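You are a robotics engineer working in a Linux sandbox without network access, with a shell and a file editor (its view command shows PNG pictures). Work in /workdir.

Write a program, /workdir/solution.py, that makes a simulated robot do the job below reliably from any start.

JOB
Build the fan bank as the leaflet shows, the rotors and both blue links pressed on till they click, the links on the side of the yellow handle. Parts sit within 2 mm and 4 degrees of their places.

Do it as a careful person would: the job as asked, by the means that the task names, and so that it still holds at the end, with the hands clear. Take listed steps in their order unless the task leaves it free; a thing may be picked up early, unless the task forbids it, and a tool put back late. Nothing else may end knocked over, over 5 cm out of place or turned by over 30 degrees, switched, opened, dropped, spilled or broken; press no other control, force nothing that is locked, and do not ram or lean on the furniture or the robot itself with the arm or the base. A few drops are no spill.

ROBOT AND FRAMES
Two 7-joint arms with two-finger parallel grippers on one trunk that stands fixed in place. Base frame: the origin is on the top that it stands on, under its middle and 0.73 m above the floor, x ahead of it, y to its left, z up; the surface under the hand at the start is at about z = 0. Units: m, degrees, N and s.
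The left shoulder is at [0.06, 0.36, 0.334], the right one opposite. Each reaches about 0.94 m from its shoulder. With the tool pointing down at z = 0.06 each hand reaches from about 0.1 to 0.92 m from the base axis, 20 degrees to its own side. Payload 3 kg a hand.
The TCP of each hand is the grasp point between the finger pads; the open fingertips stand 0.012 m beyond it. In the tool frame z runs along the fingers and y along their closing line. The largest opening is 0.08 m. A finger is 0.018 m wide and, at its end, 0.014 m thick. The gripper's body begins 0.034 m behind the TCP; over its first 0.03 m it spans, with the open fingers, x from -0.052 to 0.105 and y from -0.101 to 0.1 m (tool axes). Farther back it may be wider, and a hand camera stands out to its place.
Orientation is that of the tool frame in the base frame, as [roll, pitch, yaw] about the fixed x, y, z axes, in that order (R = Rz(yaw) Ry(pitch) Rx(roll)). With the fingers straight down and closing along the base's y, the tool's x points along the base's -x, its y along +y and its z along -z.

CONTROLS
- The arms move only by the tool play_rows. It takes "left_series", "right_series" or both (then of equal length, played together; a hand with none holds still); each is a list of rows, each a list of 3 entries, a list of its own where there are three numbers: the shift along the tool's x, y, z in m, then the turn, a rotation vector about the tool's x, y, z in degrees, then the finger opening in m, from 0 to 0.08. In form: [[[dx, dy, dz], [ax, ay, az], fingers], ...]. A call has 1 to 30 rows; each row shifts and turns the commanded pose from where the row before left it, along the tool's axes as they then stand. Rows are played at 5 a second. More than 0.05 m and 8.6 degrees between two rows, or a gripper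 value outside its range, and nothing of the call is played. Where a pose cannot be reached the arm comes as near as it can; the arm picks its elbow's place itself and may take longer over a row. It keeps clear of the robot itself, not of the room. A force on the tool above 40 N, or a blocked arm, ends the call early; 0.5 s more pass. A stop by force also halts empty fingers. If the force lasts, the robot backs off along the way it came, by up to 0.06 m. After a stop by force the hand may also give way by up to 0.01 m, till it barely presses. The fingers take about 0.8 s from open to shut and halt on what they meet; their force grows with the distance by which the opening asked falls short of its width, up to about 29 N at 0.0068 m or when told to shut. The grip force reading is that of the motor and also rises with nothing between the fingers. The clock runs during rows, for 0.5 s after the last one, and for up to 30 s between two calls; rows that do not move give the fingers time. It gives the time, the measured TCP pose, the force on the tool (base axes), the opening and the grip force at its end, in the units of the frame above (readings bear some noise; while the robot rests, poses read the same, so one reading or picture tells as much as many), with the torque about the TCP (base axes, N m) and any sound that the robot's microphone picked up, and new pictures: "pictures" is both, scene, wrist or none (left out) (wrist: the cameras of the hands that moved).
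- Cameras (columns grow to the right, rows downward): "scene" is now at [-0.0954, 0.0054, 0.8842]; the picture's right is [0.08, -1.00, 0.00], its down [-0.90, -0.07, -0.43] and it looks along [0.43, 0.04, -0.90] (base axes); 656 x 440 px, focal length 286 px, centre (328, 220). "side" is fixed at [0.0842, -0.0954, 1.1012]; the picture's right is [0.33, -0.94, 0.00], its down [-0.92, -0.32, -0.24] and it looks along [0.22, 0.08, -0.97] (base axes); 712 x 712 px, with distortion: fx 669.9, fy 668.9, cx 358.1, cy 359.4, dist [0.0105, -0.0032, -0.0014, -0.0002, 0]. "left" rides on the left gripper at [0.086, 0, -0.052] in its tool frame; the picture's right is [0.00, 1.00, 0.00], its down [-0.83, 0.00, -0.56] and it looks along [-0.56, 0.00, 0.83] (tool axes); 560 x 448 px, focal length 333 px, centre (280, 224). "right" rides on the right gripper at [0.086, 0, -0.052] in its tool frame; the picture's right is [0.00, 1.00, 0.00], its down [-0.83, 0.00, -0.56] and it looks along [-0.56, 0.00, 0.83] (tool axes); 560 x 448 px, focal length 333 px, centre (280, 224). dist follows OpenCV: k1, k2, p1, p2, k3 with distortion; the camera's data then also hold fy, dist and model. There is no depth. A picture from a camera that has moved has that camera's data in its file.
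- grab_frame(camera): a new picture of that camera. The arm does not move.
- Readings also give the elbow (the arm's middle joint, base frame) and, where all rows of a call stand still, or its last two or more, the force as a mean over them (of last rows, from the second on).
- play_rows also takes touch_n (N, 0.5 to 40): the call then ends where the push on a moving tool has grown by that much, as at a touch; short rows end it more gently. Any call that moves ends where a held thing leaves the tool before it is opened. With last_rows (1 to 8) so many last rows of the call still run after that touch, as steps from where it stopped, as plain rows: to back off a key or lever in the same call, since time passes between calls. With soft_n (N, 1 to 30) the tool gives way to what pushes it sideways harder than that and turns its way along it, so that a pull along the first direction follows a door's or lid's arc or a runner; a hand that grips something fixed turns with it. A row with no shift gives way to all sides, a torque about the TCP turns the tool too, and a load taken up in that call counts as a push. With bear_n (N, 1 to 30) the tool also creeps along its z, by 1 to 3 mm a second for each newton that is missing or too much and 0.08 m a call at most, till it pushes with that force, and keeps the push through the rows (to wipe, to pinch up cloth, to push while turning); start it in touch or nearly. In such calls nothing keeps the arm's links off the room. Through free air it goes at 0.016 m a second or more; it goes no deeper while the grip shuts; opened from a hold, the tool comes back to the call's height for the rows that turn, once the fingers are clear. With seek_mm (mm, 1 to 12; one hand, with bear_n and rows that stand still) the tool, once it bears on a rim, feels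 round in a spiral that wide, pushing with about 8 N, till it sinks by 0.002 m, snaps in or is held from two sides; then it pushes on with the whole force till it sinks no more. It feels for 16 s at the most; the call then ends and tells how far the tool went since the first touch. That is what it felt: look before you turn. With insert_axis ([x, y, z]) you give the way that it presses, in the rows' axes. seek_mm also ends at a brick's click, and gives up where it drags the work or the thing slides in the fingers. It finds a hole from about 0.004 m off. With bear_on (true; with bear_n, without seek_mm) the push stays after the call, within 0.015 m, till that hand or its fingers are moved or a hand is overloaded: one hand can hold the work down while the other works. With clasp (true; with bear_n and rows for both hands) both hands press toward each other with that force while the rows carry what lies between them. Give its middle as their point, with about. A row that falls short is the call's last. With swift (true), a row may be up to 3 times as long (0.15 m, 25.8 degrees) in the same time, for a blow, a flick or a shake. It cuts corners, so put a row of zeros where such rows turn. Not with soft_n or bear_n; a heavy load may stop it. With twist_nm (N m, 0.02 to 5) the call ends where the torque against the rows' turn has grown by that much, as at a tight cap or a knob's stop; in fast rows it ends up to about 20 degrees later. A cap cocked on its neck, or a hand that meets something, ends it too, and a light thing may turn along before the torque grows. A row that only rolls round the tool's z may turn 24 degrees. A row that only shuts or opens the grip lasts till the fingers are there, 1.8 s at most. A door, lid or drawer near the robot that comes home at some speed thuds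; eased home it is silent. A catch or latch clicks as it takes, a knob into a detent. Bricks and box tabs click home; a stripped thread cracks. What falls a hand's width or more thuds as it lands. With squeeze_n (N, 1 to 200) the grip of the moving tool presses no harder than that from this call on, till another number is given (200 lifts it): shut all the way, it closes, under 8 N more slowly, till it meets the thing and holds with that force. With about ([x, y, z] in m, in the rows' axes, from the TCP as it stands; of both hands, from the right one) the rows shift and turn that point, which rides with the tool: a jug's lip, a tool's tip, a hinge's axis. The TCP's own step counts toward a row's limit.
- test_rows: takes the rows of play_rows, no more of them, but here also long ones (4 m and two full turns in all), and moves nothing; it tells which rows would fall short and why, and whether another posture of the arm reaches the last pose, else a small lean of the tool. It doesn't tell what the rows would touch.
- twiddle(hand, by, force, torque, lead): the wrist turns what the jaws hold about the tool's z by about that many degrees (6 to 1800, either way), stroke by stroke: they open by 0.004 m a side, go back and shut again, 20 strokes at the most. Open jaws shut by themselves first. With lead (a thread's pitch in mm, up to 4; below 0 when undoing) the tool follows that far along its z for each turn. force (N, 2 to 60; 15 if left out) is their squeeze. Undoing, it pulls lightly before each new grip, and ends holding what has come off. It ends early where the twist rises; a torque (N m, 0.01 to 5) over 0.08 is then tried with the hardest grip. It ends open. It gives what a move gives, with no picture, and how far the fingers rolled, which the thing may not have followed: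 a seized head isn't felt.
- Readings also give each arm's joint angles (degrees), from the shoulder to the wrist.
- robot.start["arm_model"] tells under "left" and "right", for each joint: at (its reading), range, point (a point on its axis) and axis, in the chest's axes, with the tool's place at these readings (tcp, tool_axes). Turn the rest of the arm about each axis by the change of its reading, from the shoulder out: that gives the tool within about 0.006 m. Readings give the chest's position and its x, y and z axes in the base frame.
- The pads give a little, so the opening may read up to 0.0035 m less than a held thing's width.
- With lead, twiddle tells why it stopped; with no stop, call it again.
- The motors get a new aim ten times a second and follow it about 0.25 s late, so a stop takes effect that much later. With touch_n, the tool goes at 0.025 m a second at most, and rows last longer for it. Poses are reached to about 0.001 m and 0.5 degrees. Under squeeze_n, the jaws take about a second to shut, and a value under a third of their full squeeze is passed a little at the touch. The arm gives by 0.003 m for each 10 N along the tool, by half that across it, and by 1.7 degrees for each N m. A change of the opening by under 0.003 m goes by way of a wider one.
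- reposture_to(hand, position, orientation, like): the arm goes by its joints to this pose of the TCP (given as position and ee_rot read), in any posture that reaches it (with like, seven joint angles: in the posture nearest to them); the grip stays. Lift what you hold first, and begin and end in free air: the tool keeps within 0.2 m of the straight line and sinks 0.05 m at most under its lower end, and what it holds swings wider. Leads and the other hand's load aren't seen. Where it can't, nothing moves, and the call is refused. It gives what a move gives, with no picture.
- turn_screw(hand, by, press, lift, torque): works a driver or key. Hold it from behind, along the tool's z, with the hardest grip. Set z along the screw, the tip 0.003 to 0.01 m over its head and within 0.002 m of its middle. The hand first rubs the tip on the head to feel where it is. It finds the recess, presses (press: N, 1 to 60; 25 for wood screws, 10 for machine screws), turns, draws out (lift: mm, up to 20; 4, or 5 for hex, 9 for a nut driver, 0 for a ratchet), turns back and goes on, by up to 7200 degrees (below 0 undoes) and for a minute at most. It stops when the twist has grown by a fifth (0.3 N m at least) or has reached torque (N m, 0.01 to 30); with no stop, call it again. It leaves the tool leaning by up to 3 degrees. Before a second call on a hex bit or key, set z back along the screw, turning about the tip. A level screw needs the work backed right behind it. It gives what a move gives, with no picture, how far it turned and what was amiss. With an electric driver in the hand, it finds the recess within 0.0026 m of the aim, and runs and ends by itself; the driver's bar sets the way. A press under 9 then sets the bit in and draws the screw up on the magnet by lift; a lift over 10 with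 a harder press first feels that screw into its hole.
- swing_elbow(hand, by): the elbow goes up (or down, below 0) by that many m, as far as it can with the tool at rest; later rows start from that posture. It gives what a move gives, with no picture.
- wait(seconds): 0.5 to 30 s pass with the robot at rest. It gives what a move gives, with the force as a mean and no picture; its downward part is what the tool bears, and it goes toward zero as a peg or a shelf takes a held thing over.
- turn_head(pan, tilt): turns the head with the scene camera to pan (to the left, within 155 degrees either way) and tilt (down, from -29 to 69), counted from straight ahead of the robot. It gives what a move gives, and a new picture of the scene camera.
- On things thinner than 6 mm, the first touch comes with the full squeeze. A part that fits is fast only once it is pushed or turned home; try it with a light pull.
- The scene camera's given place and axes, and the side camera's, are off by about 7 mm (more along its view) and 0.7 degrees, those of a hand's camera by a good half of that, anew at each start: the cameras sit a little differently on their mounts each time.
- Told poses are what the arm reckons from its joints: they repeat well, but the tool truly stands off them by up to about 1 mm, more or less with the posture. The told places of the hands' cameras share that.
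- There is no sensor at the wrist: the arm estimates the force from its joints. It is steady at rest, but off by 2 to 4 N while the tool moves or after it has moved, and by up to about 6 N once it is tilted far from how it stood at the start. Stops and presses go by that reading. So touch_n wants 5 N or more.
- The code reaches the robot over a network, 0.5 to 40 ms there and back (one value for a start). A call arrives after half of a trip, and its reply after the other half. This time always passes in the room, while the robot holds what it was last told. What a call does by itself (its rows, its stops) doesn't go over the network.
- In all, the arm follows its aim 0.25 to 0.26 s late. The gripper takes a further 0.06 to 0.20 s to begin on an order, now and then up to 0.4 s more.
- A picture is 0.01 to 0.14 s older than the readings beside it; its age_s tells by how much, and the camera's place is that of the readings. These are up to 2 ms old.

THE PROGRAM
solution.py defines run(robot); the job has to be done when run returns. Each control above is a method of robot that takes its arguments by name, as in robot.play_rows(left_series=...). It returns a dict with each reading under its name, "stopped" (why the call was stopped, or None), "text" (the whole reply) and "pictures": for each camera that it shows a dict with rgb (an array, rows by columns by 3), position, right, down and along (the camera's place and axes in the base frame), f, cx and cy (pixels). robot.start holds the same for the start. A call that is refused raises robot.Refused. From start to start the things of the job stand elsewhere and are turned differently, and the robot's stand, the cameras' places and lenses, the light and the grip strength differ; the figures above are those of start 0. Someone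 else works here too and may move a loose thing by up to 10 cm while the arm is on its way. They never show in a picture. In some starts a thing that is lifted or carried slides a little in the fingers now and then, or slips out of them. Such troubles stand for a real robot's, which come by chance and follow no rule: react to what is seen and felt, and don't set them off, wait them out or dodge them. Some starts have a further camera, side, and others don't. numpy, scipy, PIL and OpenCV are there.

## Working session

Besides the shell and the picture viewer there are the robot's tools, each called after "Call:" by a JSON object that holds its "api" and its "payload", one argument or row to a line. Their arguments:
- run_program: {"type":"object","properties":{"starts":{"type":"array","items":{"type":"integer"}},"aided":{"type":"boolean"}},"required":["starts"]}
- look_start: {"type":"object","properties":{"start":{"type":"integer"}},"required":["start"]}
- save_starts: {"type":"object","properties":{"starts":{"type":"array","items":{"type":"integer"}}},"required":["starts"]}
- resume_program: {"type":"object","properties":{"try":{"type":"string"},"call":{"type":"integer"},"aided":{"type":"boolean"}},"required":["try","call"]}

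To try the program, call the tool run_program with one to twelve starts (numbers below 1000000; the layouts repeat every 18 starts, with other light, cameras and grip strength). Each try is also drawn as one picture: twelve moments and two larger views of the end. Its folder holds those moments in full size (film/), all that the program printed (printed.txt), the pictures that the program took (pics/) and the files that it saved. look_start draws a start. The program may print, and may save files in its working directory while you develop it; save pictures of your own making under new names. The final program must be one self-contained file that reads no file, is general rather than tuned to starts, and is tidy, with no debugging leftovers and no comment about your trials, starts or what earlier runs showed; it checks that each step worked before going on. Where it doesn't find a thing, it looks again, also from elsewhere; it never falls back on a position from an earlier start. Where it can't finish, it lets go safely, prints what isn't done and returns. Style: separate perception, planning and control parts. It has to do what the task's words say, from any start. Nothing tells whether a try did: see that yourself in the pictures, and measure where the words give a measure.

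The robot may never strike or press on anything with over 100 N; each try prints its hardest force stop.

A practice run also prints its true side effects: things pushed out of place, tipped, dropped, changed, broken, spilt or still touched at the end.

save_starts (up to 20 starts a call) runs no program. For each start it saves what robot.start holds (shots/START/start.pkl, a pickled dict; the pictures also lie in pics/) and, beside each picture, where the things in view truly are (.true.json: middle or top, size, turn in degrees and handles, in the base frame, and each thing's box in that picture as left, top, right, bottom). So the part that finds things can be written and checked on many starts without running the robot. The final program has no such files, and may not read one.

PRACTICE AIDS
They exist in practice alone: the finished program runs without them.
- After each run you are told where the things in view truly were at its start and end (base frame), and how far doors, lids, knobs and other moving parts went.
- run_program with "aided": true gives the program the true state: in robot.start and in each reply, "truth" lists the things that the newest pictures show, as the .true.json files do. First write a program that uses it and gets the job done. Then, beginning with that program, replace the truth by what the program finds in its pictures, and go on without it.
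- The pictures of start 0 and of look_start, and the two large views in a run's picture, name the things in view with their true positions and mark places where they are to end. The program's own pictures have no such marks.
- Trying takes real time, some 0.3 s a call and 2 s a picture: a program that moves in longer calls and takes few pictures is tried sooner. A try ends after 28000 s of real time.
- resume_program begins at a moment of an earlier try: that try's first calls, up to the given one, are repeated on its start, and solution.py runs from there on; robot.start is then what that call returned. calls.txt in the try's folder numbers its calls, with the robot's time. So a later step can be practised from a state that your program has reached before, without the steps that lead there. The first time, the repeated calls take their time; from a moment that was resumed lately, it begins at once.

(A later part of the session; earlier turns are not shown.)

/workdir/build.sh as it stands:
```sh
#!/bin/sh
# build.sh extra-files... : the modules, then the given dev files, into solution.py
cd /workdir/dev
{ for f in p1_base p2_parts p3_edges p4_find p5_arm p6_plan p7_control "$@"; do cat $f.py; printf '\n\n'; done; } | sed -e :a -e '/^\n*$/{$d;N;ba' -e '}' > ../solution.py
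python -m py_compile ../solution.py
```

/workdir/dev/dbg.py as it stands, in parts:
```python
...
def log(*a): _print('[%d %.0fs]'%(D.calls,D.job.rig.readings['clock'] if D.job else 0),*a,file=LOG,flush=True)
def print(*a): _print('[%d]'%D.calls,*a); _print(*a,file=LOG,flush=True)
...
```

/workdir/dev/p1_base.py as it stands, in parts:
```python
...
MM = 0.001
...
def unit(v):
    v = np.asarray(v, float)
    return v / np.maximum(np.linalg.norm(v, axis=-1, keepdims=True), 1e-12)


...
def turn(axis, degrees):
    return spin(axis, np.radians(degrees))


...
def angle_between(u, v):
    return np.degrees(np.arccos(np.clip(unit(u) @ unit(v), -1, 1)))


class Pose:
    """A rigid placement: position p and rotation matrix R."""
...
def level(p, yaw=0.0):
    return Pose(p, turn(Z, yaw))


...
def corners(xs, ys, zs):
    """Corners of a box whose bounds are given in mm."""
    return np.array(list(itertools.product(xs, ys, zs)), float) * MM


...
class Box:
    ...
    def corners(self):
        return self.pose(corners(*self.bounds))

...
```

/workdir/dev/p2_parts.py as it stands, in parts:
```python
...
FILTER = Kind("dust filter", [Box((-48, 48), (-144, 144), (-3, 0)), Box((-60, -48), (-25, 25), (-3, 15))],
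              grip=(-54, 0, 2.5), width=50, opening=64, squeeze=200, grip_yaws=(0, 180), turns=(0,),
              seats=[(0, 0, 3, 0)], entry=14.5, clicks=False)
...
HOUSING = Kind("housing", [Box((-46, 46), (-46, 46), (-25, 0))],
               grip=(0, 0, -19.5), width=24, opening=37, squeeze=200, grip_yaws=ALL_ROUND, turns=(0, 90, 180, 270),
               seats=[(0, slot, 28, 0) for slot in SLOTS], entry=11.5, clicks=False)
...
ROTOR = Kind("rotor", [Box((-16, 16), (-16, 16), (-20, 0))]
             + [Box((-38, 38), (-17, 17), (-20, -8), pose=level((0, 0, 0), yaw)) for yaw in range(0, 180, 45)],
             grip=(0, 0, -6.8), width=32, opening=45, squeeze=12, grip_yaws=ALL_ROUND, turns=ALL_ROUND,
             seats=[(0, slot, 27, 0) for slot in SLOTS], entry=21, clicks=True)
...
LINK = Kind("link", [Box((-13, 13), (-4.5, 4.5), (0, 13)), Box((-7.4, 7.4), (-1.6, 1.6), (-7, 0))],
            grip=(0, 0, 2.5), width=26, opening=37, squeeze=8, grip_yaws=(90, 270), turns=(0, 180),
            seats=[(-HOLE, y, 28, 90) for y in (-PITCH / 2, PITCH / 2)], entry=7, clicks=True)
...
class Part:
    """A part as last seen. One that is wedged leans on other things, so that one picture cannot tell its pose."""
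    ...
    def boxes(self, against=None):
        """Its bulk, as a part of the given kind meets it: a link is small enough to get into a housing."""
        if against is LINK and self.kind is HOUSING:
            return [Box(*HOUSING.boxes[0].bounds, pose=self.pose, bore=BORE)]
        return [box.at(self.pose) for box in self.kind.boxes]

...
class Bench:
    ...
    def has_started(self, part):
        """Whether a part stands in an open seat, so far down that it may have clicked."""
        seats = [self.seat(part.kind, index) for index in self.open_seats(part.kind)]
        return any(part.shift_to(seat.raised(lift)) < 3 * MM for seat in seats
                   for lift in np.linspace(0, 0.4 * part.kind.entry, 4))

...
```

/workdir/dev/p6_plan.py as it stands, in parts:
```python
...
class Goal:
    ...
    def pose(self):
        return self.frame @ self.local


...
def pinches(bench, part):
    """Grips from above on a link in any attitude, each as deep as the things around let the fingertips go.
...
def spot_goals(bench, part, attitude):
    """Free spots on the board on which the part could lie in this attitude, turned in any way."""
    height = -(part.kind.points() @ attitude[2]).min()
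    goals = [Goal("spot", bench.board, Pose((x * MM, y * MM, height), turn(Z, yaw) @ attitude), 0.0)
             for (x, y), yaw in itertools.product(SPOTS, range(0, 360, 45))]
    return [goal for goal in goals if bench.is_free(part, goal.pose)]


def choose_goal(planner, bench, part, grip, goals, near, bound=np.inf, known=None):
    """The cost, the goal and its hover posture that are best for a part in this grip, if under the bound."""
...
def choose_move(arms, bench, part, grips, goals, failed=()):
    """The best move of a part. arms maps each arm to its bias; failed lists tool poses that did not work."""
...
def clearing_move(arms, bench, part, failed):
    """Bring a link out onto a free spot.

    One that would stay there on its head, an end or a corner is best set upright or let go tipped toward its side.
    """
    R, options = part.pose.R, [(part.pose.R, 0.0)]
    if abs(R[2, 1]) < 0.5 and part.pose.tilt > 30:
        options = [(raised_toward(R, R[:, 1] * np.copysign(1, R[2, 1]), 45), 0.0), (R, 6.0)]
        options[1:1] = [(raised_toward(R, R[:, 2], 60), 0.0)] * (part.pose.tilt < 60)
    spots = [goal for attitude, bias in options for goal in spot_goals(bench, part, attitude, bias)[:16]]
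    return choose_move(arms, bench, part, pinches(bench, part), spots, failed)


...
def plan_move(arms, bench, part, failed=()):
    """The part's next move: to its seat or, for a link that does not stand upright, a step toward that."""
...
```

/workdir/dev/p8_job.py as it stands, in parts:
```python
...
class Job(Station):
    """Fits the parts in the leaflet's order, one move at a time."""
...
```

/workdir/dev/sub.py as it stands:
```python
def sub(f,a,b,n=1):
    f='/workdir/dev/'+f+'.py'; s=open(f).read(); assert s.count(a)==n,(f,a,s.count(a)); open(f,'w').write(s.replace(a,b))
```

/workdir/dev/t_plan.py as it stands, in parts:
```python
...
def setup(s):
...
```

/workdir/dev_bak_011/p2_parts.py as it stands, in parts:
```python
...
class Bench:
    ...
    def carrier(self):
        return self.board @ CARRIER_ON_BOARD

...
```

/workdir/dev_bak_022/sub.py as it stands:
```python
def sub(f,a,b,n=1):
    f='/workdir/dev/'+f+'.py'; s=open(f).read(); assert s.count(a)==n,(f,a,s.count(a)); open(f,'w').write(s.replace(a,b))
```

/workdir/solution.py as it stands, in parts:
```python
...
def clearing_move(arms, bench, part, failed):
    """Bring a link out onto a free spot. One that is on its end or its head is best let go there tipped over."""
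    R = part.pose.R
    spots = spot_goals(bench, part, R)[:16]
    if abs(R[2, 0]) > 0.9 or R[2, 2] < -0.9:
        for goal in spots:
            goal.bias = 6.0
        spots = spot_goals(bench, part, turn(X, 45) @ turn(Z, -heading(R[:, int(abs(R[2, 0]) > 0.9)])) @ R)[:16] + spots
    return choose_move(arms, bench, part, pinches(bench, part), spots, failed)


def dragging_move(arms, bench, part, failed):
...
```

```bash
cd /workdir && python - <<'EOF'
exec(open('dev/sub.py').read())
sub('p6_plan','''    R, options = part.pose.R, [(part.pose.R, 0.0)]
    if abs(R[2, 1]) < 0.5 and part.pose.tilt > 30:
        options = [(raised_toward(R, R[:, 1] * np.copysign(1, R[2, 1]), 45), 0.0), (R, 6.0)]
        options[1:1] = [(raised_toward(R, R[:, 2], 60), 0.0)] * (part.pose.tilt < 60)
    spots = [goal for attitude, bias in options for goal in spot_goals(bench, part, attitude, bias)[:16]]
''','''    R = part.pose.R
    spots = spot_goals(bench, part, R)[:16]
    if abs(R[2, 1]) < 0.5 and part.pose.tilt > 30:
        for goal in spots:
            goal.bias = 6.0
        rising = R[:, 2] if part.pose.tilt < 60 else R[:, 1] * np.copysign(1, R[2, 1])
        turned = turn(unit(np.cross(rising, Z)), min(angle_between(rising, Z), 48)) @ R
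        spots = spot_goals(bench, part, turned)[:16] + spots
''')
EOF
cat > dev/t_att.py <<'EOF'
exec(open('/workdir/dev/t_plan.py').read().split("if __name__")[0])
rng=np.random.default_rng(int(sys.argv[1]))
for s in eval(sys.argv[2]):
    bench,arms=setup(s); bench.loose=[]; bench.fitted=[(k,i) for k in (FILTER,HOUSING,ROTOR) for i in range(len(k.seats))]
    for name,A in (('corner',turn(Y,47)),('end',turn(Y,90)),('head',turn(X,180))):
        R=turn(Z,rng.uniform(0,360))@A; xy=(rng.uniform(20,70),rng.uniform(-330,-110))
        pts=np.vstack([LINK.boxes[0].corners(),corners((-6.3,6.3),(0,),(-6.7,))])
        part=Part(LINK,Pose(bench.board(np.array([*xy,0])*MM)-(pts@R[2]).min()*Z,R),True); bench.loose=[part]
        t0=time.time(); m=plan_move({a:0 for a in arms},bench,part)
        if not m.arm: print(s,name,'NONE'); continue
        c,goal,q=choose_goal(m.arm.planner,bench,part,m.grip,m.goals,m.posture)
        t=part.pose@m.grip.tool; u=goal.pose@m.grip.tool
        print(s,name,m.arm.side,goal.place,'cost %.1f gb %.1f lean %d -> %d roll %d'%(m.cost,goal.bias,np.degrees(np.arcsin(t.R[2,0])),np.degrees(np.arcsin(u.R[2,0])),np.degrees(np.arcsin(u.R[2,1]))),'close',(part.pose.R.T@t.R[:,1]).round(1),'up',goal.pose.R[2].round(2),'%.0fs'%(time.time()-t0),flush=True)
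EOF
sed -n 1,25p dev/t_plan.py; (python dev/t_att.py 0 "[0,3]" > /tmp/a1 2>&1 &  python dev/t_att.py 1 "[10,12]" > /tmp/a2 2>&1; wait; cat /tmp/a1 /tmp/a2)
```

```text
for f in ('p1_base','p2_parts','p3_edges','p4_find','p5_arm','p6_plan','tools'): exec(open(f'/workdir/dev/{f}.py').read())
class A:
    def __init__(s,side,pl): s.side,s.planner,s.joints=side,pl,PARKED
def setup(s):
    d=load(f'/workdir/shots/{s}/start.pkl'); T=truth(s); chest=Pose(d['chest position'],np.array(d['chest axes']).T)
    C={k:Chain(d['arm_model'][k],chest) for k in ('left','right')}
    B=[t for t in T if 'board' in t['name']][0]['centre']; L=[t for t in T if 'leaflet' in t['name']][0]['centre']
    bench=Bench(level([B[0],B[1],0.014]),level([L[0]-0.095-B[0],L[1]-B[1],0]))
    for t in T:
        c=np.array(t['centre'])
        if 'housing' in t['name']: bench.loose.append(Part(HOUSING,level([c[0],c[1],0.039],t['yaw'])))
        if 'rotor' in t['name']: bench.loose.append(Part(ROTOR,level(c+[0,0,0.010],t['yaw'])))
        if 'filter' in t['name']: P=level([c[0],c[1],0.026],t['yaw']+90); bench.loose.append(Part(FILTER,P@Pose([0.006,0,0])))
        if 'link' in t['name']:
            if t['tilt']: c[2]-=0.0005
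            P=Pose(c,turn(Z,t['yaw'])@turn(X,t['tilt'])); bench.loose.append(Part(LINK,P@Pose([0,0,-0.003])))
    arms=[A('left',Planner(C['left'],C['right'])),A('right',Planner(C['right'],C['left']))]
    for a in arms: a.planner.set_room(bench.large_things())
    return bench,arms
if __name__=='__main__':
  for s in map(int,sys.argv[1:]):
    bench,arms=setup(s); line='%2d'%s; t0=time.time(); act=None
    for kind in KINDS:
        line+=' '+kind.name.split()[-1][0].upper()+':'
        for it in range(8):
0 corner right spot cost 1.9 gb 0.0 lean 0 -> 46 roll 0 close [-0. -1. -0.] up [-0. -0.  1.] 3s
0 end left spot cost 1.4 gb 0.0 lean 0 -> 47 roll 0 close [ 0. -0.  1.] up [-0.67  0.74  0.  ] 5s
0 head right spot cost 3.5 gb 0.0 lean 28 -> -20 roll 0 close [1. 0. 0.] up [-0.    0.74 -0.67] 44s
Traceback (most recent call last):
  File "/workdir/dev/t_att.py", line 4, in <module>
    bench,arms=setup(s); bench.loose=[]; bench.fitted=[(k,i) for k in (FILTER,HOUSING,ROTOR) for i in range(len(k.seats))]
               ~~~~~^^^
  File "<string>", line 17, in setup
TypeError: 'numpy.ndarray' object is not callable
10 corner left spot cost 2.0 gb 0.0 lean 0 -> 47 roll 0 close [-0. -1. -0.] up [-0.  0.  1.] 3s
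10 end left spot cost 1.6 gb 0.0 lean 0 -> 48 roll 0 close [ 0. -0.  1.] up [-0.67  0.74  0.  ] 4s
10 head left spot cost 3.2 gb 0.0 lean 28 -> -20 roll 0 close [1. 0. 0.] up [-0.    0.74 -0.67] 22s
Traceback (most recent call last):
  File "/workdir/dev/t_att.py", line 4, in <module>
    bench,arms=setup(s); bench.loose=[]; bench.fitted=[(k,i) for k in (FILTER,HOUSING,ROTOR) for i in range(len(k.seats))]
               ~~~~~^^^
  File "<string>", line 17, in setup
TypeError: 'numpy.ndarray' object is not callable
```

```bash
cd /workdir && cat > dev/attitudes.py <<'EOF'
MOST_MOVES,MOST_TROUBLES=80,40
class AT: todo=['head','corner','end']; rng=None; miss=None
_pm=plan_move
def plan_move(arms,bench,part,failed=()):
    if part.kind is LINK and AT.todo and not bench.has_started(part):
        lying=abs(part.pose.R[2,1])>0.95; up=part.pose.tilt<20
        for name in AT.todo:
            if (up if name=='corner' else lying):
                if lying and part.pose.R[2,1]<0: part.pose=part.pose@level((0,0,0),180)
                R={'corner':turn(Y,47),'head':turn(X,155),'end':turn(Y,72)@turn(X,90)}[name]
                m=choose_move(arms,bench,part,pinches(bench,part),spot_goals(bench,part,R)[:16],failed)
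                log('SPOIL',name,bool(m),'%.1f'%m.cost)
                if m: AT.pending=name; return m
    AT.pending=None
    return _pm(arms,bench,part,failed)
_rel=Job.release
def release(job,goal,grip):
    if getattr(AT,'pending',None): AT.todo.remove(AT.pending); AT.pending=None
    _rel(job,goal,grip)
Job.release=release
_insp=Job.inspect
def inspect(job):
    if AT.miss is None:
        AT.miss=int(abs(job.bench.carrier.p[:2].sum())*1e9)%2; job.rig.clicks-=AT.miss; log('MISS',AT.miss,job.rig.clicks)
    return _insp(job)
Job.inspect=inspect
EOF
./build.sh p8_job dbg attitudes
```

```text
(no output)
```

Call:
{"api": "run_program", "payload": {
  "starts": [608,609,610,611,612,613],
  "aided": true
}}

```text
start 608: the program ran to its end; ended at 1218 s after 932 calls; force stops 0; side effects: none; picture: runs/024_start608/film.png
truly, at the start (base frame, m): dust filter middle [0.446, -0.115, 0.032], turned -90.0 degrees; fan housing middle [0.416, 0.239, 0.027], turned -151.0 degrees; fan housing middle [0.197, 0.275, 0.024], turned -143.0 degrees; fan housing middle [0.463, 0.105, 0.027], turned -176.0 degrees; pink rotor middle [0.28, -0.34, 0.024], turned -90.0 degrees; pink rotor middle [0.28, -0.46, 0.024], turned -90.0 degrees; pink rotor middle [0.405, -0.45, 0.024], turned -90.0 degrees; blue link middle [0.356, -0.369, 0.019], turned -17.0 degrees; blue link middle [0.496, -0.371, 0.019], turned 100.0 degrees; fan leaflet middle [0.628, -0.09, 0.133], turned -90.0 degrees; teal work board middle [0.36, -0.115, 0.012], turned -90.0 degrees; fan carrier middle [0.296, -0.115, 0.024], turned -90.0 degrees
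truly, at the end (base frame, m): dust filter middle [0.294, -0.115, 0.028], turned -90.0 degrees; fan housing middle [0.299, -0.116, 0.035], turned 180.0 degrees; fan housing middle [0.299, -0.021, 0.035], turned 90.0 degrees; fan housing middle [0.3, -0.21, 0.035], turned 90.0 degrees; pink rotor middle [0.3, -0.21, 0.036], turned -122.0 degrees; pink rotor middle [0.3, -0.115, 0.036], turned -30.0 degrees; pink rotor middle [0.299, -0.021, 0.036], turned -30.0 degrees; blue link middle [0.258, -0.069, 0.05], turned 90.0 degrees; blue link middle [0.258, -0.163, 0.05], turned 90.0 degrees
[214] the rotor is not where it was seen
[591] the link is not where it was seen
[929] The fan bank is built.

start 609: the program ran to its end; ended at 1262 s after 1010 calls; force stops 0; side effects: none; picture: runs/024_start609/film.png
truly, at the start (base frame, m): dust filter middle [0.446, -0.015, 0.032], turned -90.0 degrees; fan housing middle [0.267, 0.268, 0.027], turned 85.0 degrees; fan housing middle [0.245, 0.39, 0.027], turned 169.0 degrees; fan housing middle [0.399, 0.211, 0.027], turned 96.0 degrees; pink rotor middle [0.28, -0.24, 0.024], turned -90.0 degrees; pink rotor middle [0.28, -0.36, 0.024], turned -90.0 degrees; pink rotor middle [0.405, -0.35, 0.024], turned -90.0 degrees; blue link middle [0.483, -0.328, 0.019], turned 66.0 degrees; blue link middle [0.348, -0.23, 0.019], turned 12.0 degrees; fan leaflet middle [0.63, -0.015, 0.133], turned -90.0 degrees; teal work board middle [0.36, -0.015, 0.012], turned -90.0 degrees; fan carrier middle [0.296, -0.015, 0.024], turned -90.0 degrees
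truly, at the end (base frame, m): dust filter middle [0.294, -0.014, 0.028], turned -90.0 degrees; fan housing middle [0.3, -0.015, 0.035], turned 0.0 degrees; fan housing middle [0.3, 0.08, 0.035], turned 90.0 degrees; fan housing middle [0.299, -0.109, 0.035], turned 0.0 degrees; pink rotor middle [0.3, -0.109, 0.036], turned -61.0 degrees; pink rotor middle [0.3, -0.015, 0.036], turned -30.0 degrees; pink rotor middle [0.3, 0.079, 0.036], turned -90.0 degrees; blue link middle [0.259, 0.032, 0.05], turned 90.0 degrees; blue link middle [0.258, -0.061, 0.05], turned -90.0 degrees
[553] the fingers did not get hold of the link
[583] the fingers did not get hold of the link
[750] the link slipped out of the fingers
[1007] The fan bank is built.

start 610: the program ran to its end; ended at 845 s after 679 calls; force stops 0; side effects: none; picture: runs/024_start610/film.png
truly, at the start (base frame, m): dust filter middle [0.446, -0.015, 0.032], turned -90.0 degrees; fan housing middle [0.287, 0.238, 0.027], turned 71.0 degrees; fan housing middle [0.325, 0.403, 0.025], turned -105.0 degrees; fan housing middle [0.454, 0.25, 0.027], turned -12.0 degrees; pink rotor middle [0.28, -0.24, 0.024], turned -90.0 degrees; pink rotor middle [0.28, -0.36, 0.024], turned -90.0 degrees; pink rotor middle [0.405, -0.35, 0.024], turned -90.0 degrees; blue link middle [0.527, -0.33, 0.01], turned 151.0 degrees; blue link middle [0.503, -0.27, 0.019], turned -38.0 degrees; fan leaflet middle [0.63, -0.015, 0.133], turned -90.0 degrees; teal work board middle [0.36, -0.015, 0.012], turned -90.0 degrees; fan carrier middle [0.296, -0.015, 0.024], turned -90.0 degrees
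truly, at the end (base frame, m): dust filter middle [0.293, -0.015, 0.028], turned -90.0 degrees; fan housing middle [0.3, -0.109, 0.035], turned 0.0 degrees; fan housing middle [0.299, 0.08, 0.035], turned -180.0 degrees; fan housing middle [0.299, -0.015, 0.035], turned 0.0 degrees; pink rotor middle [0.3, -0.109, 0.036], turned -59.0 degrees; pink rotor middle [0.299, -0.015, 0.036], turned -30.0 degrees; pink rotor middle [0.299, 0.079, 0.036], turned -90.0 degrees; blue link middle [0.258, -0.062, 0.05], turned -90.0 degrees; blue link middle [0.258, 0.032, 0.05], turned 90.0 degrees
[384] there is no way to set the link down
[385] there is no way to set the link down
[386] there is no way to set the link down
[676] The fan bank is built.

start 611: the program ran to its end; ended at 1527 s after 1170 calls; force stops 0; side effects: none; picture: runs/024_start611/film.png
truly, at the start (base frame, m): dust filter middle [0.446, -0.115, 0.032], turned -90.0 degrees; fan housing middle [0.285, 0.113, 0.027], turned -90.0 degrees; fan housing middle [0.206, 0.284, 0.026], turned 103.0 degrees; fan housing middle [0.458, 0.209, 0.027], turned -85.0 degrees; pink rotor middle [0.28, -0.34, 0.024], turned -90.0 degrees; pink rotor middle [0.28, -0.46, 0.024], turned -90.0 degrees; pink rotor middle [0.405, -0.45, 0.024], turned -90.0 degrees; blue link middle [0.405, -0.281, 0.019], turned -4.0 degrees; blue link middle [0.406, -0.349, 0.019], turned -137.0 degrees; fan leaflet middle [0.626, -0.098, 0.133], turned -91.0 degrees; teal work board middle [0.36, -0.115, 0.012], turned -90.0 degrees; fan carrier middle [0.296, -0.115, 0.024], turned -90.0 degrees
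truly, at the end (base frame, m): dust filter middle [0.294, -0.115, 0.028], turned -90.0 degrees; fan housing middle [0.3, -0.209, 0.035], turned -90.0 degrees; fan housing middle [0.3, -0.021, 0.035], turned 90.0 degrees; fan housing middle [0.3, -0.115, 0.035], turned 180.0 degrees; pink rotor middle [0.3, -0.209, 0.036], turned -64.0 degrees; pink rotor middle [0.3, -0.115, 0.036], turned -35.0 degrees; pink rotor middle [0.301, -0.021, 0.036], turned -7.0 degrees; blue link middle [0.258, -0.162, 0.05], turned 90.0 degrees; blue link middle [0.259, -0.068, 0.05], turned 90.0 degrees
[307] the rotor slipped out of the fingers
[451] there is no way to set the link down
[452] there is no way to set the link down
[453] there is no way to set the link down
[539] the fingers did not get hold of the link
[564] the fingers did not get hold of the link
[591] the fingers did not get hold of the link
[622] the fingers did not get hold of the link
[653] the fingers did not get hold of the link
[770] the link slipped out of the fingers
[1167] The fan bank is built.

start 612: the program ran to its end; ended at 1345 s after 1037 calls; force stops 0; side effects: none; picture: runs/024_start612/film.png
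truly, at the start (base frame, m): dust filter middle [0.446, -0.015, 0.032], turned -90.0 degrees; fan housing middle [0.192, 0.234, 0.023], turned 23.0 degrees; fan housing middle [0.351, 0.384, 0.027], turned -101.0 degrees; fan housing middle [0.383, 0.248, 0.027], turned -20.0 degrees; pink rotor middle [0.28, -0.24, 0.024], turned -90.0 degrees; pink rotor middle [0.28, -0.36, 0.024], turned -90.0 degrees; pink rotor middle [0.405, -0.35, 0.024], turned -90.0 degrees; blue link middle [0.442, -0.42, 0.019], turned 162.0 degrees; blue link middle [0.39, -0.203, 0.019], turned -149.0 degrees; fan leaflet middle [0.63, -0.015, 0.133], turned -90.0 degrees; teal work board middle [0.36, -0.015, 0.012], turned -90.0 degrees
truly, at the end (base frame, m): dust filter middle [0.294, -0.015, 0.028], turned -90.0 degrees; fan housing middle [0.3, -0.109, 0.035], turned 90.0 degrees; fan housing middle [0.299, 0.079, 0.035], turned -90.0 degrees; fan housing middle [0.299, -0.014, 0.035], turned 0.0 degrees; pink rotor middle [0.3, -0.109, 0.036], turned -60.0 degrees; pink rotor middle [0.299, -0.014, 0.036], turned -60.0 degrees; pink rotor middle [0.299, 0.079, 0.036], turned -90.0 degrees; blue link middle [0.258, 0.032, 0.05], turned 90.0 degrees; blue link middle [0.258, -0.062, 0.05], turned 91.0 degrees
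[176] the housing is not where it was seen
[356] there is no way to set the link down
[357] there is no way to set the link down
[358] there is no way to set the link down
[574] the fingers did not get hold of the link
[601] the fingers did not get hold of the link
[630] the fingers did not get hold of the link
[658] the fingers did not get hold of the link
[689] the fingers did not get hold of the link
[797] the fingers did not get hold of the link
[853] the link is not where it was seen
[1034] The fan bank is built.

start 613: the program ran to its end; ended at 1382 s after 1092 calls; force stops 0; side effects: none; picture: runs/024_start613/film.png
truly, at the start (base frame, m): dust filter middle [0.396, -0.165, 0.032], turned -90.0 degrees; fan housing middle [0.177, 0.103, 0.027], turned 101.0 degrees; fan housing middle [0.168, 0.246, 0.027], turned -33.0 degrees; fan housing middle [0.412, 0.19, 0.027], turned 59.0 degrees; pink rotor middle [0.23, -0.39, 0.024], turned -90.0 degrees; pink rotor middle [0.23, -0.51, 0.024], turned -90.0 degrees; pink rotor middle [0.355, -0.5, 0.024], turned -90.0 degrees; blue link middle [0.143, -0.19, 0.01], turned 138.0 degrees; blue link middle [0.448, -0.376, 0.019], turned 77.0 degrees; fan leaflet middle [0.58, -0.165, 0.133], turned -90.0 degrees; teal work board middle [0.31, -0.165, 0.012], turned -90.0 degrees; fan carrier middle [0.246, -0.165, 0.024], turned -90.0 degrees
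truly, at the end (base frame, m): dust filter middle [0.245, -0.164, 0.028], turned -90.0 degrees; fan housing middle [0.25, -0.259, 0.035], turned 180.0 degrees; fan housing middle [0.251, -0.071, 0.035], turned 0.0 degrees; fan housing middle [0.251, -0.165, 0.035], turned 0.0 degrees; pink rotor middle [0.25, -0.259, 0.036], turned -120.0 degrees; pink rotor middle [0.251, -0.165, 0.036], turned -31.0 degrees; pink rotor middle [0.251, -0.071, 0.036], turned -30.0 degrees; blue link middle [0.209, -0.211, 0.05], turned -90.0 degrees; blue link middle [0.209, -0.118, 0.052], turned 90.0 degrees
[204] the housing stopped 3 mm over its seat
[1089] The fan bank is built.
```

```bash
cd /workdir && grep -n -E "heard|SPOIL|MISS|PLAN|pressed|SEATED|stopped" runs/024_start613/log.txt | cut -c1-170 | sed -n 1,140p
```

```text
6:[61 80s] PLAN dust filter [ 402.3 -164.7   26. ] [-0. -0.  0.] left cost 0.6 lean 9 open 64 seat [ 49  32  11 112   4  42  55]
19:[91 117s]     pressed dust filter left -0.2 d[ 0.1 -0.3 -0.2] [-0.1  0.  -0.1]
22:[94 120s]   SEATED dust filter 0
23:[94 120s] PLAN housing [177.1 102.9  39. ] [ 0.   0.  11.3] left cost 1.5 lean 20 open 37 seat [ 56  -2   8 164   9  38   7]
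36:[130 162s]     pressed housing left -0.4 d[ 0.4 -0.  -0.4] [ 0. -0.  0.]
39:[133 164s]   SEATED housing 0
40:[133 164s] PLAN housing [412.  190.3  39. ] [ 0.   0.  59.1] left cost 0.4 lean 0 open 37 seat [ 22   6   3 157  -1  16  26]
53:[161 195s]     pressed housing left -0.5 d[ 0.4 -0.4 -0.5] [-0.1  0.   0. ]
56:[164 198s]   SEATED housing 1
57:[164 198s] PLAN housing [168.  249.2  37.9] [-7.7 11.5 55.3] right cost 3.1 lean -15 open 37 seat [ 36  40  41 118 -22  25 -26]
72:the housing stopped 3 mm over its seat
80:[219 266s]     pressed housing left -0.5 d[-0.1  0.4 -0.5] [-0.3 -0.3 -0.1]
83:[222 268s]   SEATED housing 2
84:[222 268s] PLAN rotor [ 230.6 -389.7   34. ] [ 0. -0. -0.] left cost 2.8 lean 27 open 45 seat [ 51  79  50  44 -23  78  77]
96:[260 315s]    ! play_rows heard: snap
98:[261 316s]     pressed rotor left -0.0 d[-0.2 -0.1 -0. ] [ 0.1 -0.  -0. ]
101:[264 318s]   SEATED rotor 0
102:[264 318s] PLAN rotor [ 230.5 -509.9   34. ] [ 0.  0. -0.] right cost 2.4 lean 28 open 45 seat [-45  -5   6 168  -5  45  -4]
114:[302 364s]    ! play_rows heard: snap
116:[303 366s]     pressed rotor left 0.0 d[0.5 0.4 0. ] [-0.1 -0.1 -0.3]
119:[306 368s]   SEATED rotor 1
120:[306 368s] PLAN rotor [ 355.5 -499.5   34. ] [ 0.  0. -0.] right cost 0.6 lean 10 open 45 seat [-14   0 -11 163  -9  26 -16]
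132:[341 404s]    ! play_rows heard: snap
134:[342 405s]     pressed rotor left 0.0 d[-0.2  0.5  0. ] [-0.  -0.3  0.1]
137:[345 408s]   SEATED rotor 2
140:[355 422s] SPOIL corner True 8.8
154:[407 517s] PLAN link [ 261.4 -453.4   23.1] [-0.5 47.1 44.3] right cost 4.2 lean -11 open 26 spot [ -8  10   5 157 147 -22 -31]
166:[449 579s] SPOIL head True 5.5
178:[491 651s] PLAN link [ 266.6 -455.3   27. ] [-180.     0.   -90.2] right cost 3.5 lean 28 open 37 spot [-29  -5  10 168 -12  44  -9]
190:[531 710s] SPOIL end True 5.5
202:[574 783s] PLAN link [ 334.1 -454.6   27. ] [79.4 89.9 -8.4] right cost 3.1 lean 18 open 31 spot [-11  -2  -7 164 -11  35 -10]
214:[616 833s] PLAN link [ 324.8 -459.    18.5] [90.  -0.  47.7] right cost 2.5 lean 44 open 37 stand [-23  13  -4 145  12  66   5]
228:[665 883s] PLAN link [ 413.9 -408.9   22. ] [ 0.  -0.  90.3] right cost 3.7 lean -9 open 37 seat [-15   4  14 168  28  -1 -30]
241:[701 925s]    ! play_rows heard: snap
243:[702 926s]     pressed link left 0.1 d[-0.4 -0.2  0.1] [-0.1 -0.4 -0. ]
246:[705 928s]   SEATED link 0
249:[716 944s] PLAN link [ 445.3 -374.9   18.5] [90.   0.  76.6] right cost 5.0 lean -12 open 37 spot [ 23   8 -22 164  11  -2   5]
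261:[760 1006s] PLAN link [ 261.1 -455.9   18.5] [ 90.   -0.  135.7] left cost 1.7 lean 45 open 37 stand [57 69 24 57 29 44 89]
275:[804 1056s] PLAN link [ 414.4 -360.2   22. ] [  0.    0.  -89.9] left cost 1.0 lean -10 open 37 seat [ 66  65  -1  52 -10  59  71]
287:[840 1094s]    ! play_rows heard: snap
289:[840 1094s]     pressed link left 0.0 d[-0.2  0.6  0. ] [-0.2  0.1  0.3]
292:[843 1096s]   SEATED link 1
293:[843 1096s] MISS 1 4
297:[847 1100s]   SEATED housing 0
300:[847 1100s]   SEATED housing 1
303:[847 1100s]   SEATED housing 2
306:[847 1100s]   SEATED rotor 0
309:[847 1100s]   SEATED rotor 1
312:[847 1100s]   SEATED rotor 2
315:[847 1100s]   SEATED link 0
318:[847 1100s]   SEATED link 1
320:[850 1106s] PLAN rotor [ 251.1 -164.8   44.9] [0.  0.  0.1] left cost 0.4 lean 0 open 45 seat [ 68  25   1 125  -1  30  71]
329:[869 1127s]     pressed rotor left 0.2 d[ 1.1 -0.5  0.2] [ 0.  -0.3 -0.1]
332:[872 1130s]   SEATED rotor 1
333:[872 1130s] PLAN rotor [250.2 -70.3  45.2] [-0.   0.   0.1] left cost 0.3 lean 0 open 45 seat [ 65  15   1 143  -1  22  67]
342:[890 1148s]     pressed rotor left 0.0 d[ 0.7 -0.6  0. ] [ 0.  -0.2  0. ]
345:[893 1151s]   SEATED rotor 2
346:[893 1151s] PLAN rotor [ 250.8 -259.5   45.3] [0.  0.  0.1] left cost 0.7 lean -9 open 45 seat [ 48  37  24 111 -24  27  -2]
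355:[912 1172s]     pressed rotor left -0.0 d[ 0.3 -1.  -0. ] [-0.1  0.  -0.1]
358:[915 1174s]   SEATED rotor 0
360:[919 1179s] PLAN link [ 209.  -211.7   47. ] [-0.   0.  90.4] left cost 1.3 lean 19 open 37 seat [ 37  37  35 113  -3  42  71]
368:[938 1204s]    ! play_rows heard: pop
370:[938 1204s]     pressed link left -0.4 d[ 0.   0.3 -0.4] [-0.  0.  0.]
373:[941 1206s]   SEATED link 0
375:[945 1210s] PLAN link [ 208.9 -117.4   47. ] [-0.   0.  90.5] left cost 0.5 lean 9 open 37 seat [ 62  19   9 135  13  30  60]
382:[961 1230s]    ! play_rows heard: pop
384:[962 1232s]    ! play_rows heard: snap
386:[962 1232s]     pressed link left -0.1 d[ 0.3  0.4 -0.1] [-0.   0.1 -0.3]
389:[965 1234s]   SEATED link 1
393:[968 1237s]   SEATED housing 0
396:[968 1237s]   SEATED housing 1
399:[968 1237s]   SEATED housing 2
402:[968 1237s]   SEATED rotor 1
405:[968 1237s]   SEATED rotor 2
408:[968 1237s]   SEATED rotor 0
411:[968 1237s]   SEATED link 0
414:[968 1237s]   SEATED link 1
416:[971 1242s] PLAN rotor [ 251.  -165.1   45.3] [0.  0.  0.1] left cost 0.3 lean 0 open 45 seat [ 59  25  10 125  -9  30 -14]
425:[990 1265s]     pressed rotor left 0.2 d[ 0.1 -0.8  0.2] [-0.1 -0.1 -0.2]
428:[993 1267s]   SEATED rotor 1
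429:[993 1267s] PLAN rotor [250.8 -70.7  45.3] [-0.   0.   0.1] left cost 0.3 lean 0 open 45 seat [ 52  16  13 143  -9  22 -47]
438:[1011 1286s]     pressed rotor left -0.2 d[-0.2 -1.1 -0.2] [-0.2  0.   0. ]
441:[1014 1288s]   SEATED rotor 2
442:[1014 1288s] PLAN rotor [ 250.8 -259.7   45.3] [0.  0.  0.1] left cost 0.6 lean -9 open 45 seat [ 48  37  25 111 -24  27  -2]
451:[1032 1308s]     pressed rotor left -0.1 d[-0.5 -0.7 -0.1] [ 0.   0.1 -0.1]
454:[1035 1310s]   SEATED rotor 0
456:[1039 1315s] PLAN link [ 209.  -211.2   47. ] [-0.  -0.  90.3] left cost 1.3 lean 19 open 37 seat [ 37  37  35 113  -3  42  71]
462:[1055 1338s]    ! play_rows heard: snap
464:[1056 1339s]     pressed link left -0.9 d[ 0.4  0.2 -0.9] [ 0.   0.1 -0.2]
467:[1059 1342s]   SEATED link 0
469:[1062 1345s] PLAN link [ 208.9 -117.5   47. ] [-0.  0. 90.] left cost 0.5 lean 9 open 37 seat [ 61  19  10 135  13  30  59]
477:[1080 1367s]    ! play_rows heard: pop
479:[1080 1367s]     pressed link left 0.2 d[0.1 0.3 0.2] [-0.   0.1  0.1]
482:[1083 1369s]   SEATED link 1
486:[1086 1372s]   SEATED housing 0
489:[1086 1372s]   SEATED housing 1
492:[1086 1372s]   SEATED housing 2
495:[1086 1372s]   SEATED rotor 1
498:[1086 1372s]   SEATED rotor 2
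501:[1086 1372s]   SEATED rotor 0
504:[1086 1372s]   SEATED link 0
507:[1086 1372s]   NOT SEATED link 1
511:[1089 1377s]   SEATED link 1
```

```bash
cd /workdir && tail -75 runs/024_start613/log.txt | grep -v -E "carrier d" | cut -c1-180
```

```text
[1014 1288s]   v156 measure rotor [250.4 -71.6  45.9] [-0.   0.   0.1] d[-0.3 -0.4 -0.1] [-0.2  0.1 -0. ] 0.86   TRUE [251. -71.  36.] y-30.0 t0
[1014 1288s]   SEATED rotor 2
[1014 1288s] PLAN rotor [ 250.8 -259.7   45.3] [0.  0.  0.1] left cost 0.6 lean -9 open 45 seat [ 48  37  25 111 -24  27  -2]
[1017 1292s]   v157 measure rotor [ 250.8 -259.2   45.9] [-0.   0.   0.1] d[-0.   0.5  0.5] [-0.  0. -0.] 0.87   TRUE [ 251. -259.   36.] y-120.0 t0
[1021 1296s]     sink to 62.8 F7 left 0.2 F [-0.4  0.6  1.2]
[1022 1296s]   v158 follow rotor [ 250.7 -259.5   45.9] [-0.1  0.   0.1] d[-0.1 -0.3  0. ] [-0.1  0.   0. ] 0.85   TRUE [ 251. -259.   36.] y-120.0 t0
[1026 1299s]     sink to 52.5 F7 left -0.8 F [0.3 0.3 1.6]
[1027 1301s]     grasp True 31.3 10.6
[1030 1304s]     sink to 46.6 F7 left 5.0 F [0.1 0.9 1.9]
[1031 1306s]     sink to 44.5 F14 left 7.1 F [-0.7  0.6  2. ]
[1032 1308s]     sink to 42.1 F22 left 9.5 F [-0.7  1.4  2. ]
[1032 1308s]     pressed rotor left -0.1 d[-0.5 -0.7 -0.1] [ 0.   0.1 -0.1]
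[1035 1310s]   v159 measure rotor [ 250.2 -259.4   45.8] [-0.1  0.  -0.2] d[-0.1 -0.2  0.3] [-0.1 -0.1 -0. ] 0.86   TRUE [ 250. -259.   36.] y-120.0 t0
[1035 1310s]   SEATED rotor 0
[1039 1315s] v160 stock L(208,-117,46/t0) L(208,-211,46/t0)
[1039 1315s] PLAN link [ 209.  -211.2   47. ] [-0.  -0.  90.3] left cost 1.3 lean 19 open 37 seat [ 37  37  35 113  -3  42  71]
[1043 1326s]   v161 measure link [ 209.9 -211.6   47.1] [ 0.1 -0.  90.4] d[ 0.9 -0.4  0.1] [0.  0.1 0.1] 0.89   TRUE [ 209. -212.   52.] y-90.0 t0
[1047 1330s]     sink to 77.9 F7 left 0.8 F [0.9 0.8 1.5]
[1048 1330s]   v162 follow link [ 209.6 -211.2   47.2] [ 0.1 -0.  90.3] d[-0.3  0.4  0.1] [ 0.   0.1 -0.2] 0.92   TRUE [ 209. -212.   52.] y-90.0 t0
[1051 1333s]     sink to 64.0 F7 left 0.2 F [-0.1 -0.3  0.9]
[1052 1335s]     grasp True 25.6 10.9
[1055 1338s]    ! play_rows heard: snap
[1056 1339s]     sink to 58.9 F7 left 4.2 F [0.8 0.1 2. ]
[1056 1339s]     pressed link left -0.9 d[ 0.4  0.2 -0.9] [ 0.   0.1 -0.2]
[1059 1342s]   v163 measure link [ 208.8 -211.3   46.9] [-0.   0.  90.6] d[-0.1  0.4  0.2] [ 0.1 -0.3  0.7] 0.90   TRUE [ 209. -212.   50.] y-90.0 t0
[1059 1342s]   SEATED link 0
[1062 1345s] v164 stock L(208,-117,46/t0)
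[1062 1345s] PLAN link [ 208.9 -117.5   47. ] [-0.  0. 90.] left cost 0.5 lean 9 open 37 seat [ 61  19  10 135  13  30  59]
[1065 1351s]   v165 measure link [ 209.3 -117.5   46.9] [ 0.   0.  89.8] d[ 0.4  0.  -0. ] [-0.   0.  -0.2] 0.88   TRUE [ 209. -118.   50.] y90.0 t0
[1069 1354s]     sink to 76.8 F7 left 0.4 F [-0.4  1.6  0.5]
[1070 1354s]   v166 follow link [ 209.1 -117.3   46.9] [ 0.1  0.  89.6] d[-0.2  0.1 -0. ] [-0.   0.  -0.2] 0.82   TRUE [ 209. -118.   50.] y90.0 t0
[1074 1358s]     sink to 62.8 F7 left 0.4 F [0.2 0.1 1.6]
[1075 1360s]     grasp True 25.6 8.8
[1078 1363s]     sink to 58.4 F7 left 5.0 F [0.  0.3 1.6]
[1079 1365s]     sink to 56.3 F14 left 7.1 F [0.1 1.2 1.8]
[1080 1367s]    ! play_rows heard: pop
[1080 1367s]     sink to 53.9 F22 left 9.8 F [0.7 0.8 2.2]
[1080 1367s]     pressed link left 0.2 d[0.1 0.3 0.2] [-0.   0.1  0.1]
[1083 1369s]   v167 measure link [ 210.2 -117.5   47.2] [ 0.  -0.  90.5] d[0.8 0.3 0.4] [ 0.  -0.1  0.6] 0.88   TRUE [ 209. -118.   52.] y90.0 t0
[1083 1369s]   SEATED link 1
[1086 1372s]   v168 measure housing [ 250.  -258.7   46.9] [ 0.1  0.  -0.1] d[-0.1  0.   0.2] [ 0.1 -0.2  0.1] 0.87   TRUE [ 250. -259.   35.] y180.0 t0
[1086 1372s]   SEATED housing 0
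[1086 1372s]   v168 measure housing [ 250.5 -164.7   46.7] [ 0.  -0.  -0.1] d[ 0.1 -0.  -0.1] [-0.  -0.2  0. ] 0.91   TRUE [ 251. -165.   35.] y0.0 t0
[1086 1372s]   SEATED housing 1
[1086 1372s]   v168 measure housing [250.6 -70.7  46.9] [-0.1  0.  -0.1] d[-0.1  0.   0.1] [-0.1 -0.2  0. ] 0.89   TRUE [251. -71.  35.] y0.0 t0
[1086 1372s]   SEATED housing 2
[1086 1372s]   v168 measure rotor [ 250.4 -164.9   45.4] [ 0.   0.  -0.1] d[ 0.  -0.1 -0.4] [-0.  -0.2  0. ] 0.88   TRUE [ 251. -165.   36.] y-31.0 t0
[1086 1372s]   SEATED rotor 1
[1086 1372s]   v168 measure rotor [250.5 -70.4  45.5] [-0.  -0.  -0.1] d[-0.1  0.3 -0.3] [-0.1 -0.2 -0. ] 0.96   TRUE [251. -71.  36.] y-30.0 t0
[1086 1372s]   SEATED rotor 2
[1086 1372s]   v168 measure rotor [ 250.  -258.8   45.8] [ 0.   0.  -0.1] d[-0.1 -0.   0.1] [-0.  -0.2  0. ] 0.94   TRUE [ 250. -259.   36.] y-120.0 t0
[1086 1372s]   SEATED rotor 0
[1086 1372s]   v168 measure link [ 207.5 -211.    46.7] [ 5.3 -0.1 89.8] d[-1.6  0.6 -0.2] [ 0.   5.1 -0. ] 0.66   TRUE [ 209. -211.   50.] y-90.0 t0
[1086 1372s]   SEATED link 0
[1086 1372s]   v168 measure link [ 207.3 -117.2   46.7] [ 5.9  0.  90.6] d[-1.9  0.5 -0.2] [-0.1  5.7  0.7] 0.69   TRUE [ 209. -118.   52.] y90.0 t0
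[1086 1372s]   NOT SEATED link 1
[1089 1377s]   v169 measure link [ 208.6 -116.8   47. ] [-0.  -0.  90.6] d[-0.4  0.9  0.4] [ 0.  -0.   0.7] 0.91   TRUE [ 209. -118.   52.] y90.0 t0
[1089 1377s]   SEATED link 1
The fan bank is built.
[1092 1382s] REAL 2199s cpu 329s
```

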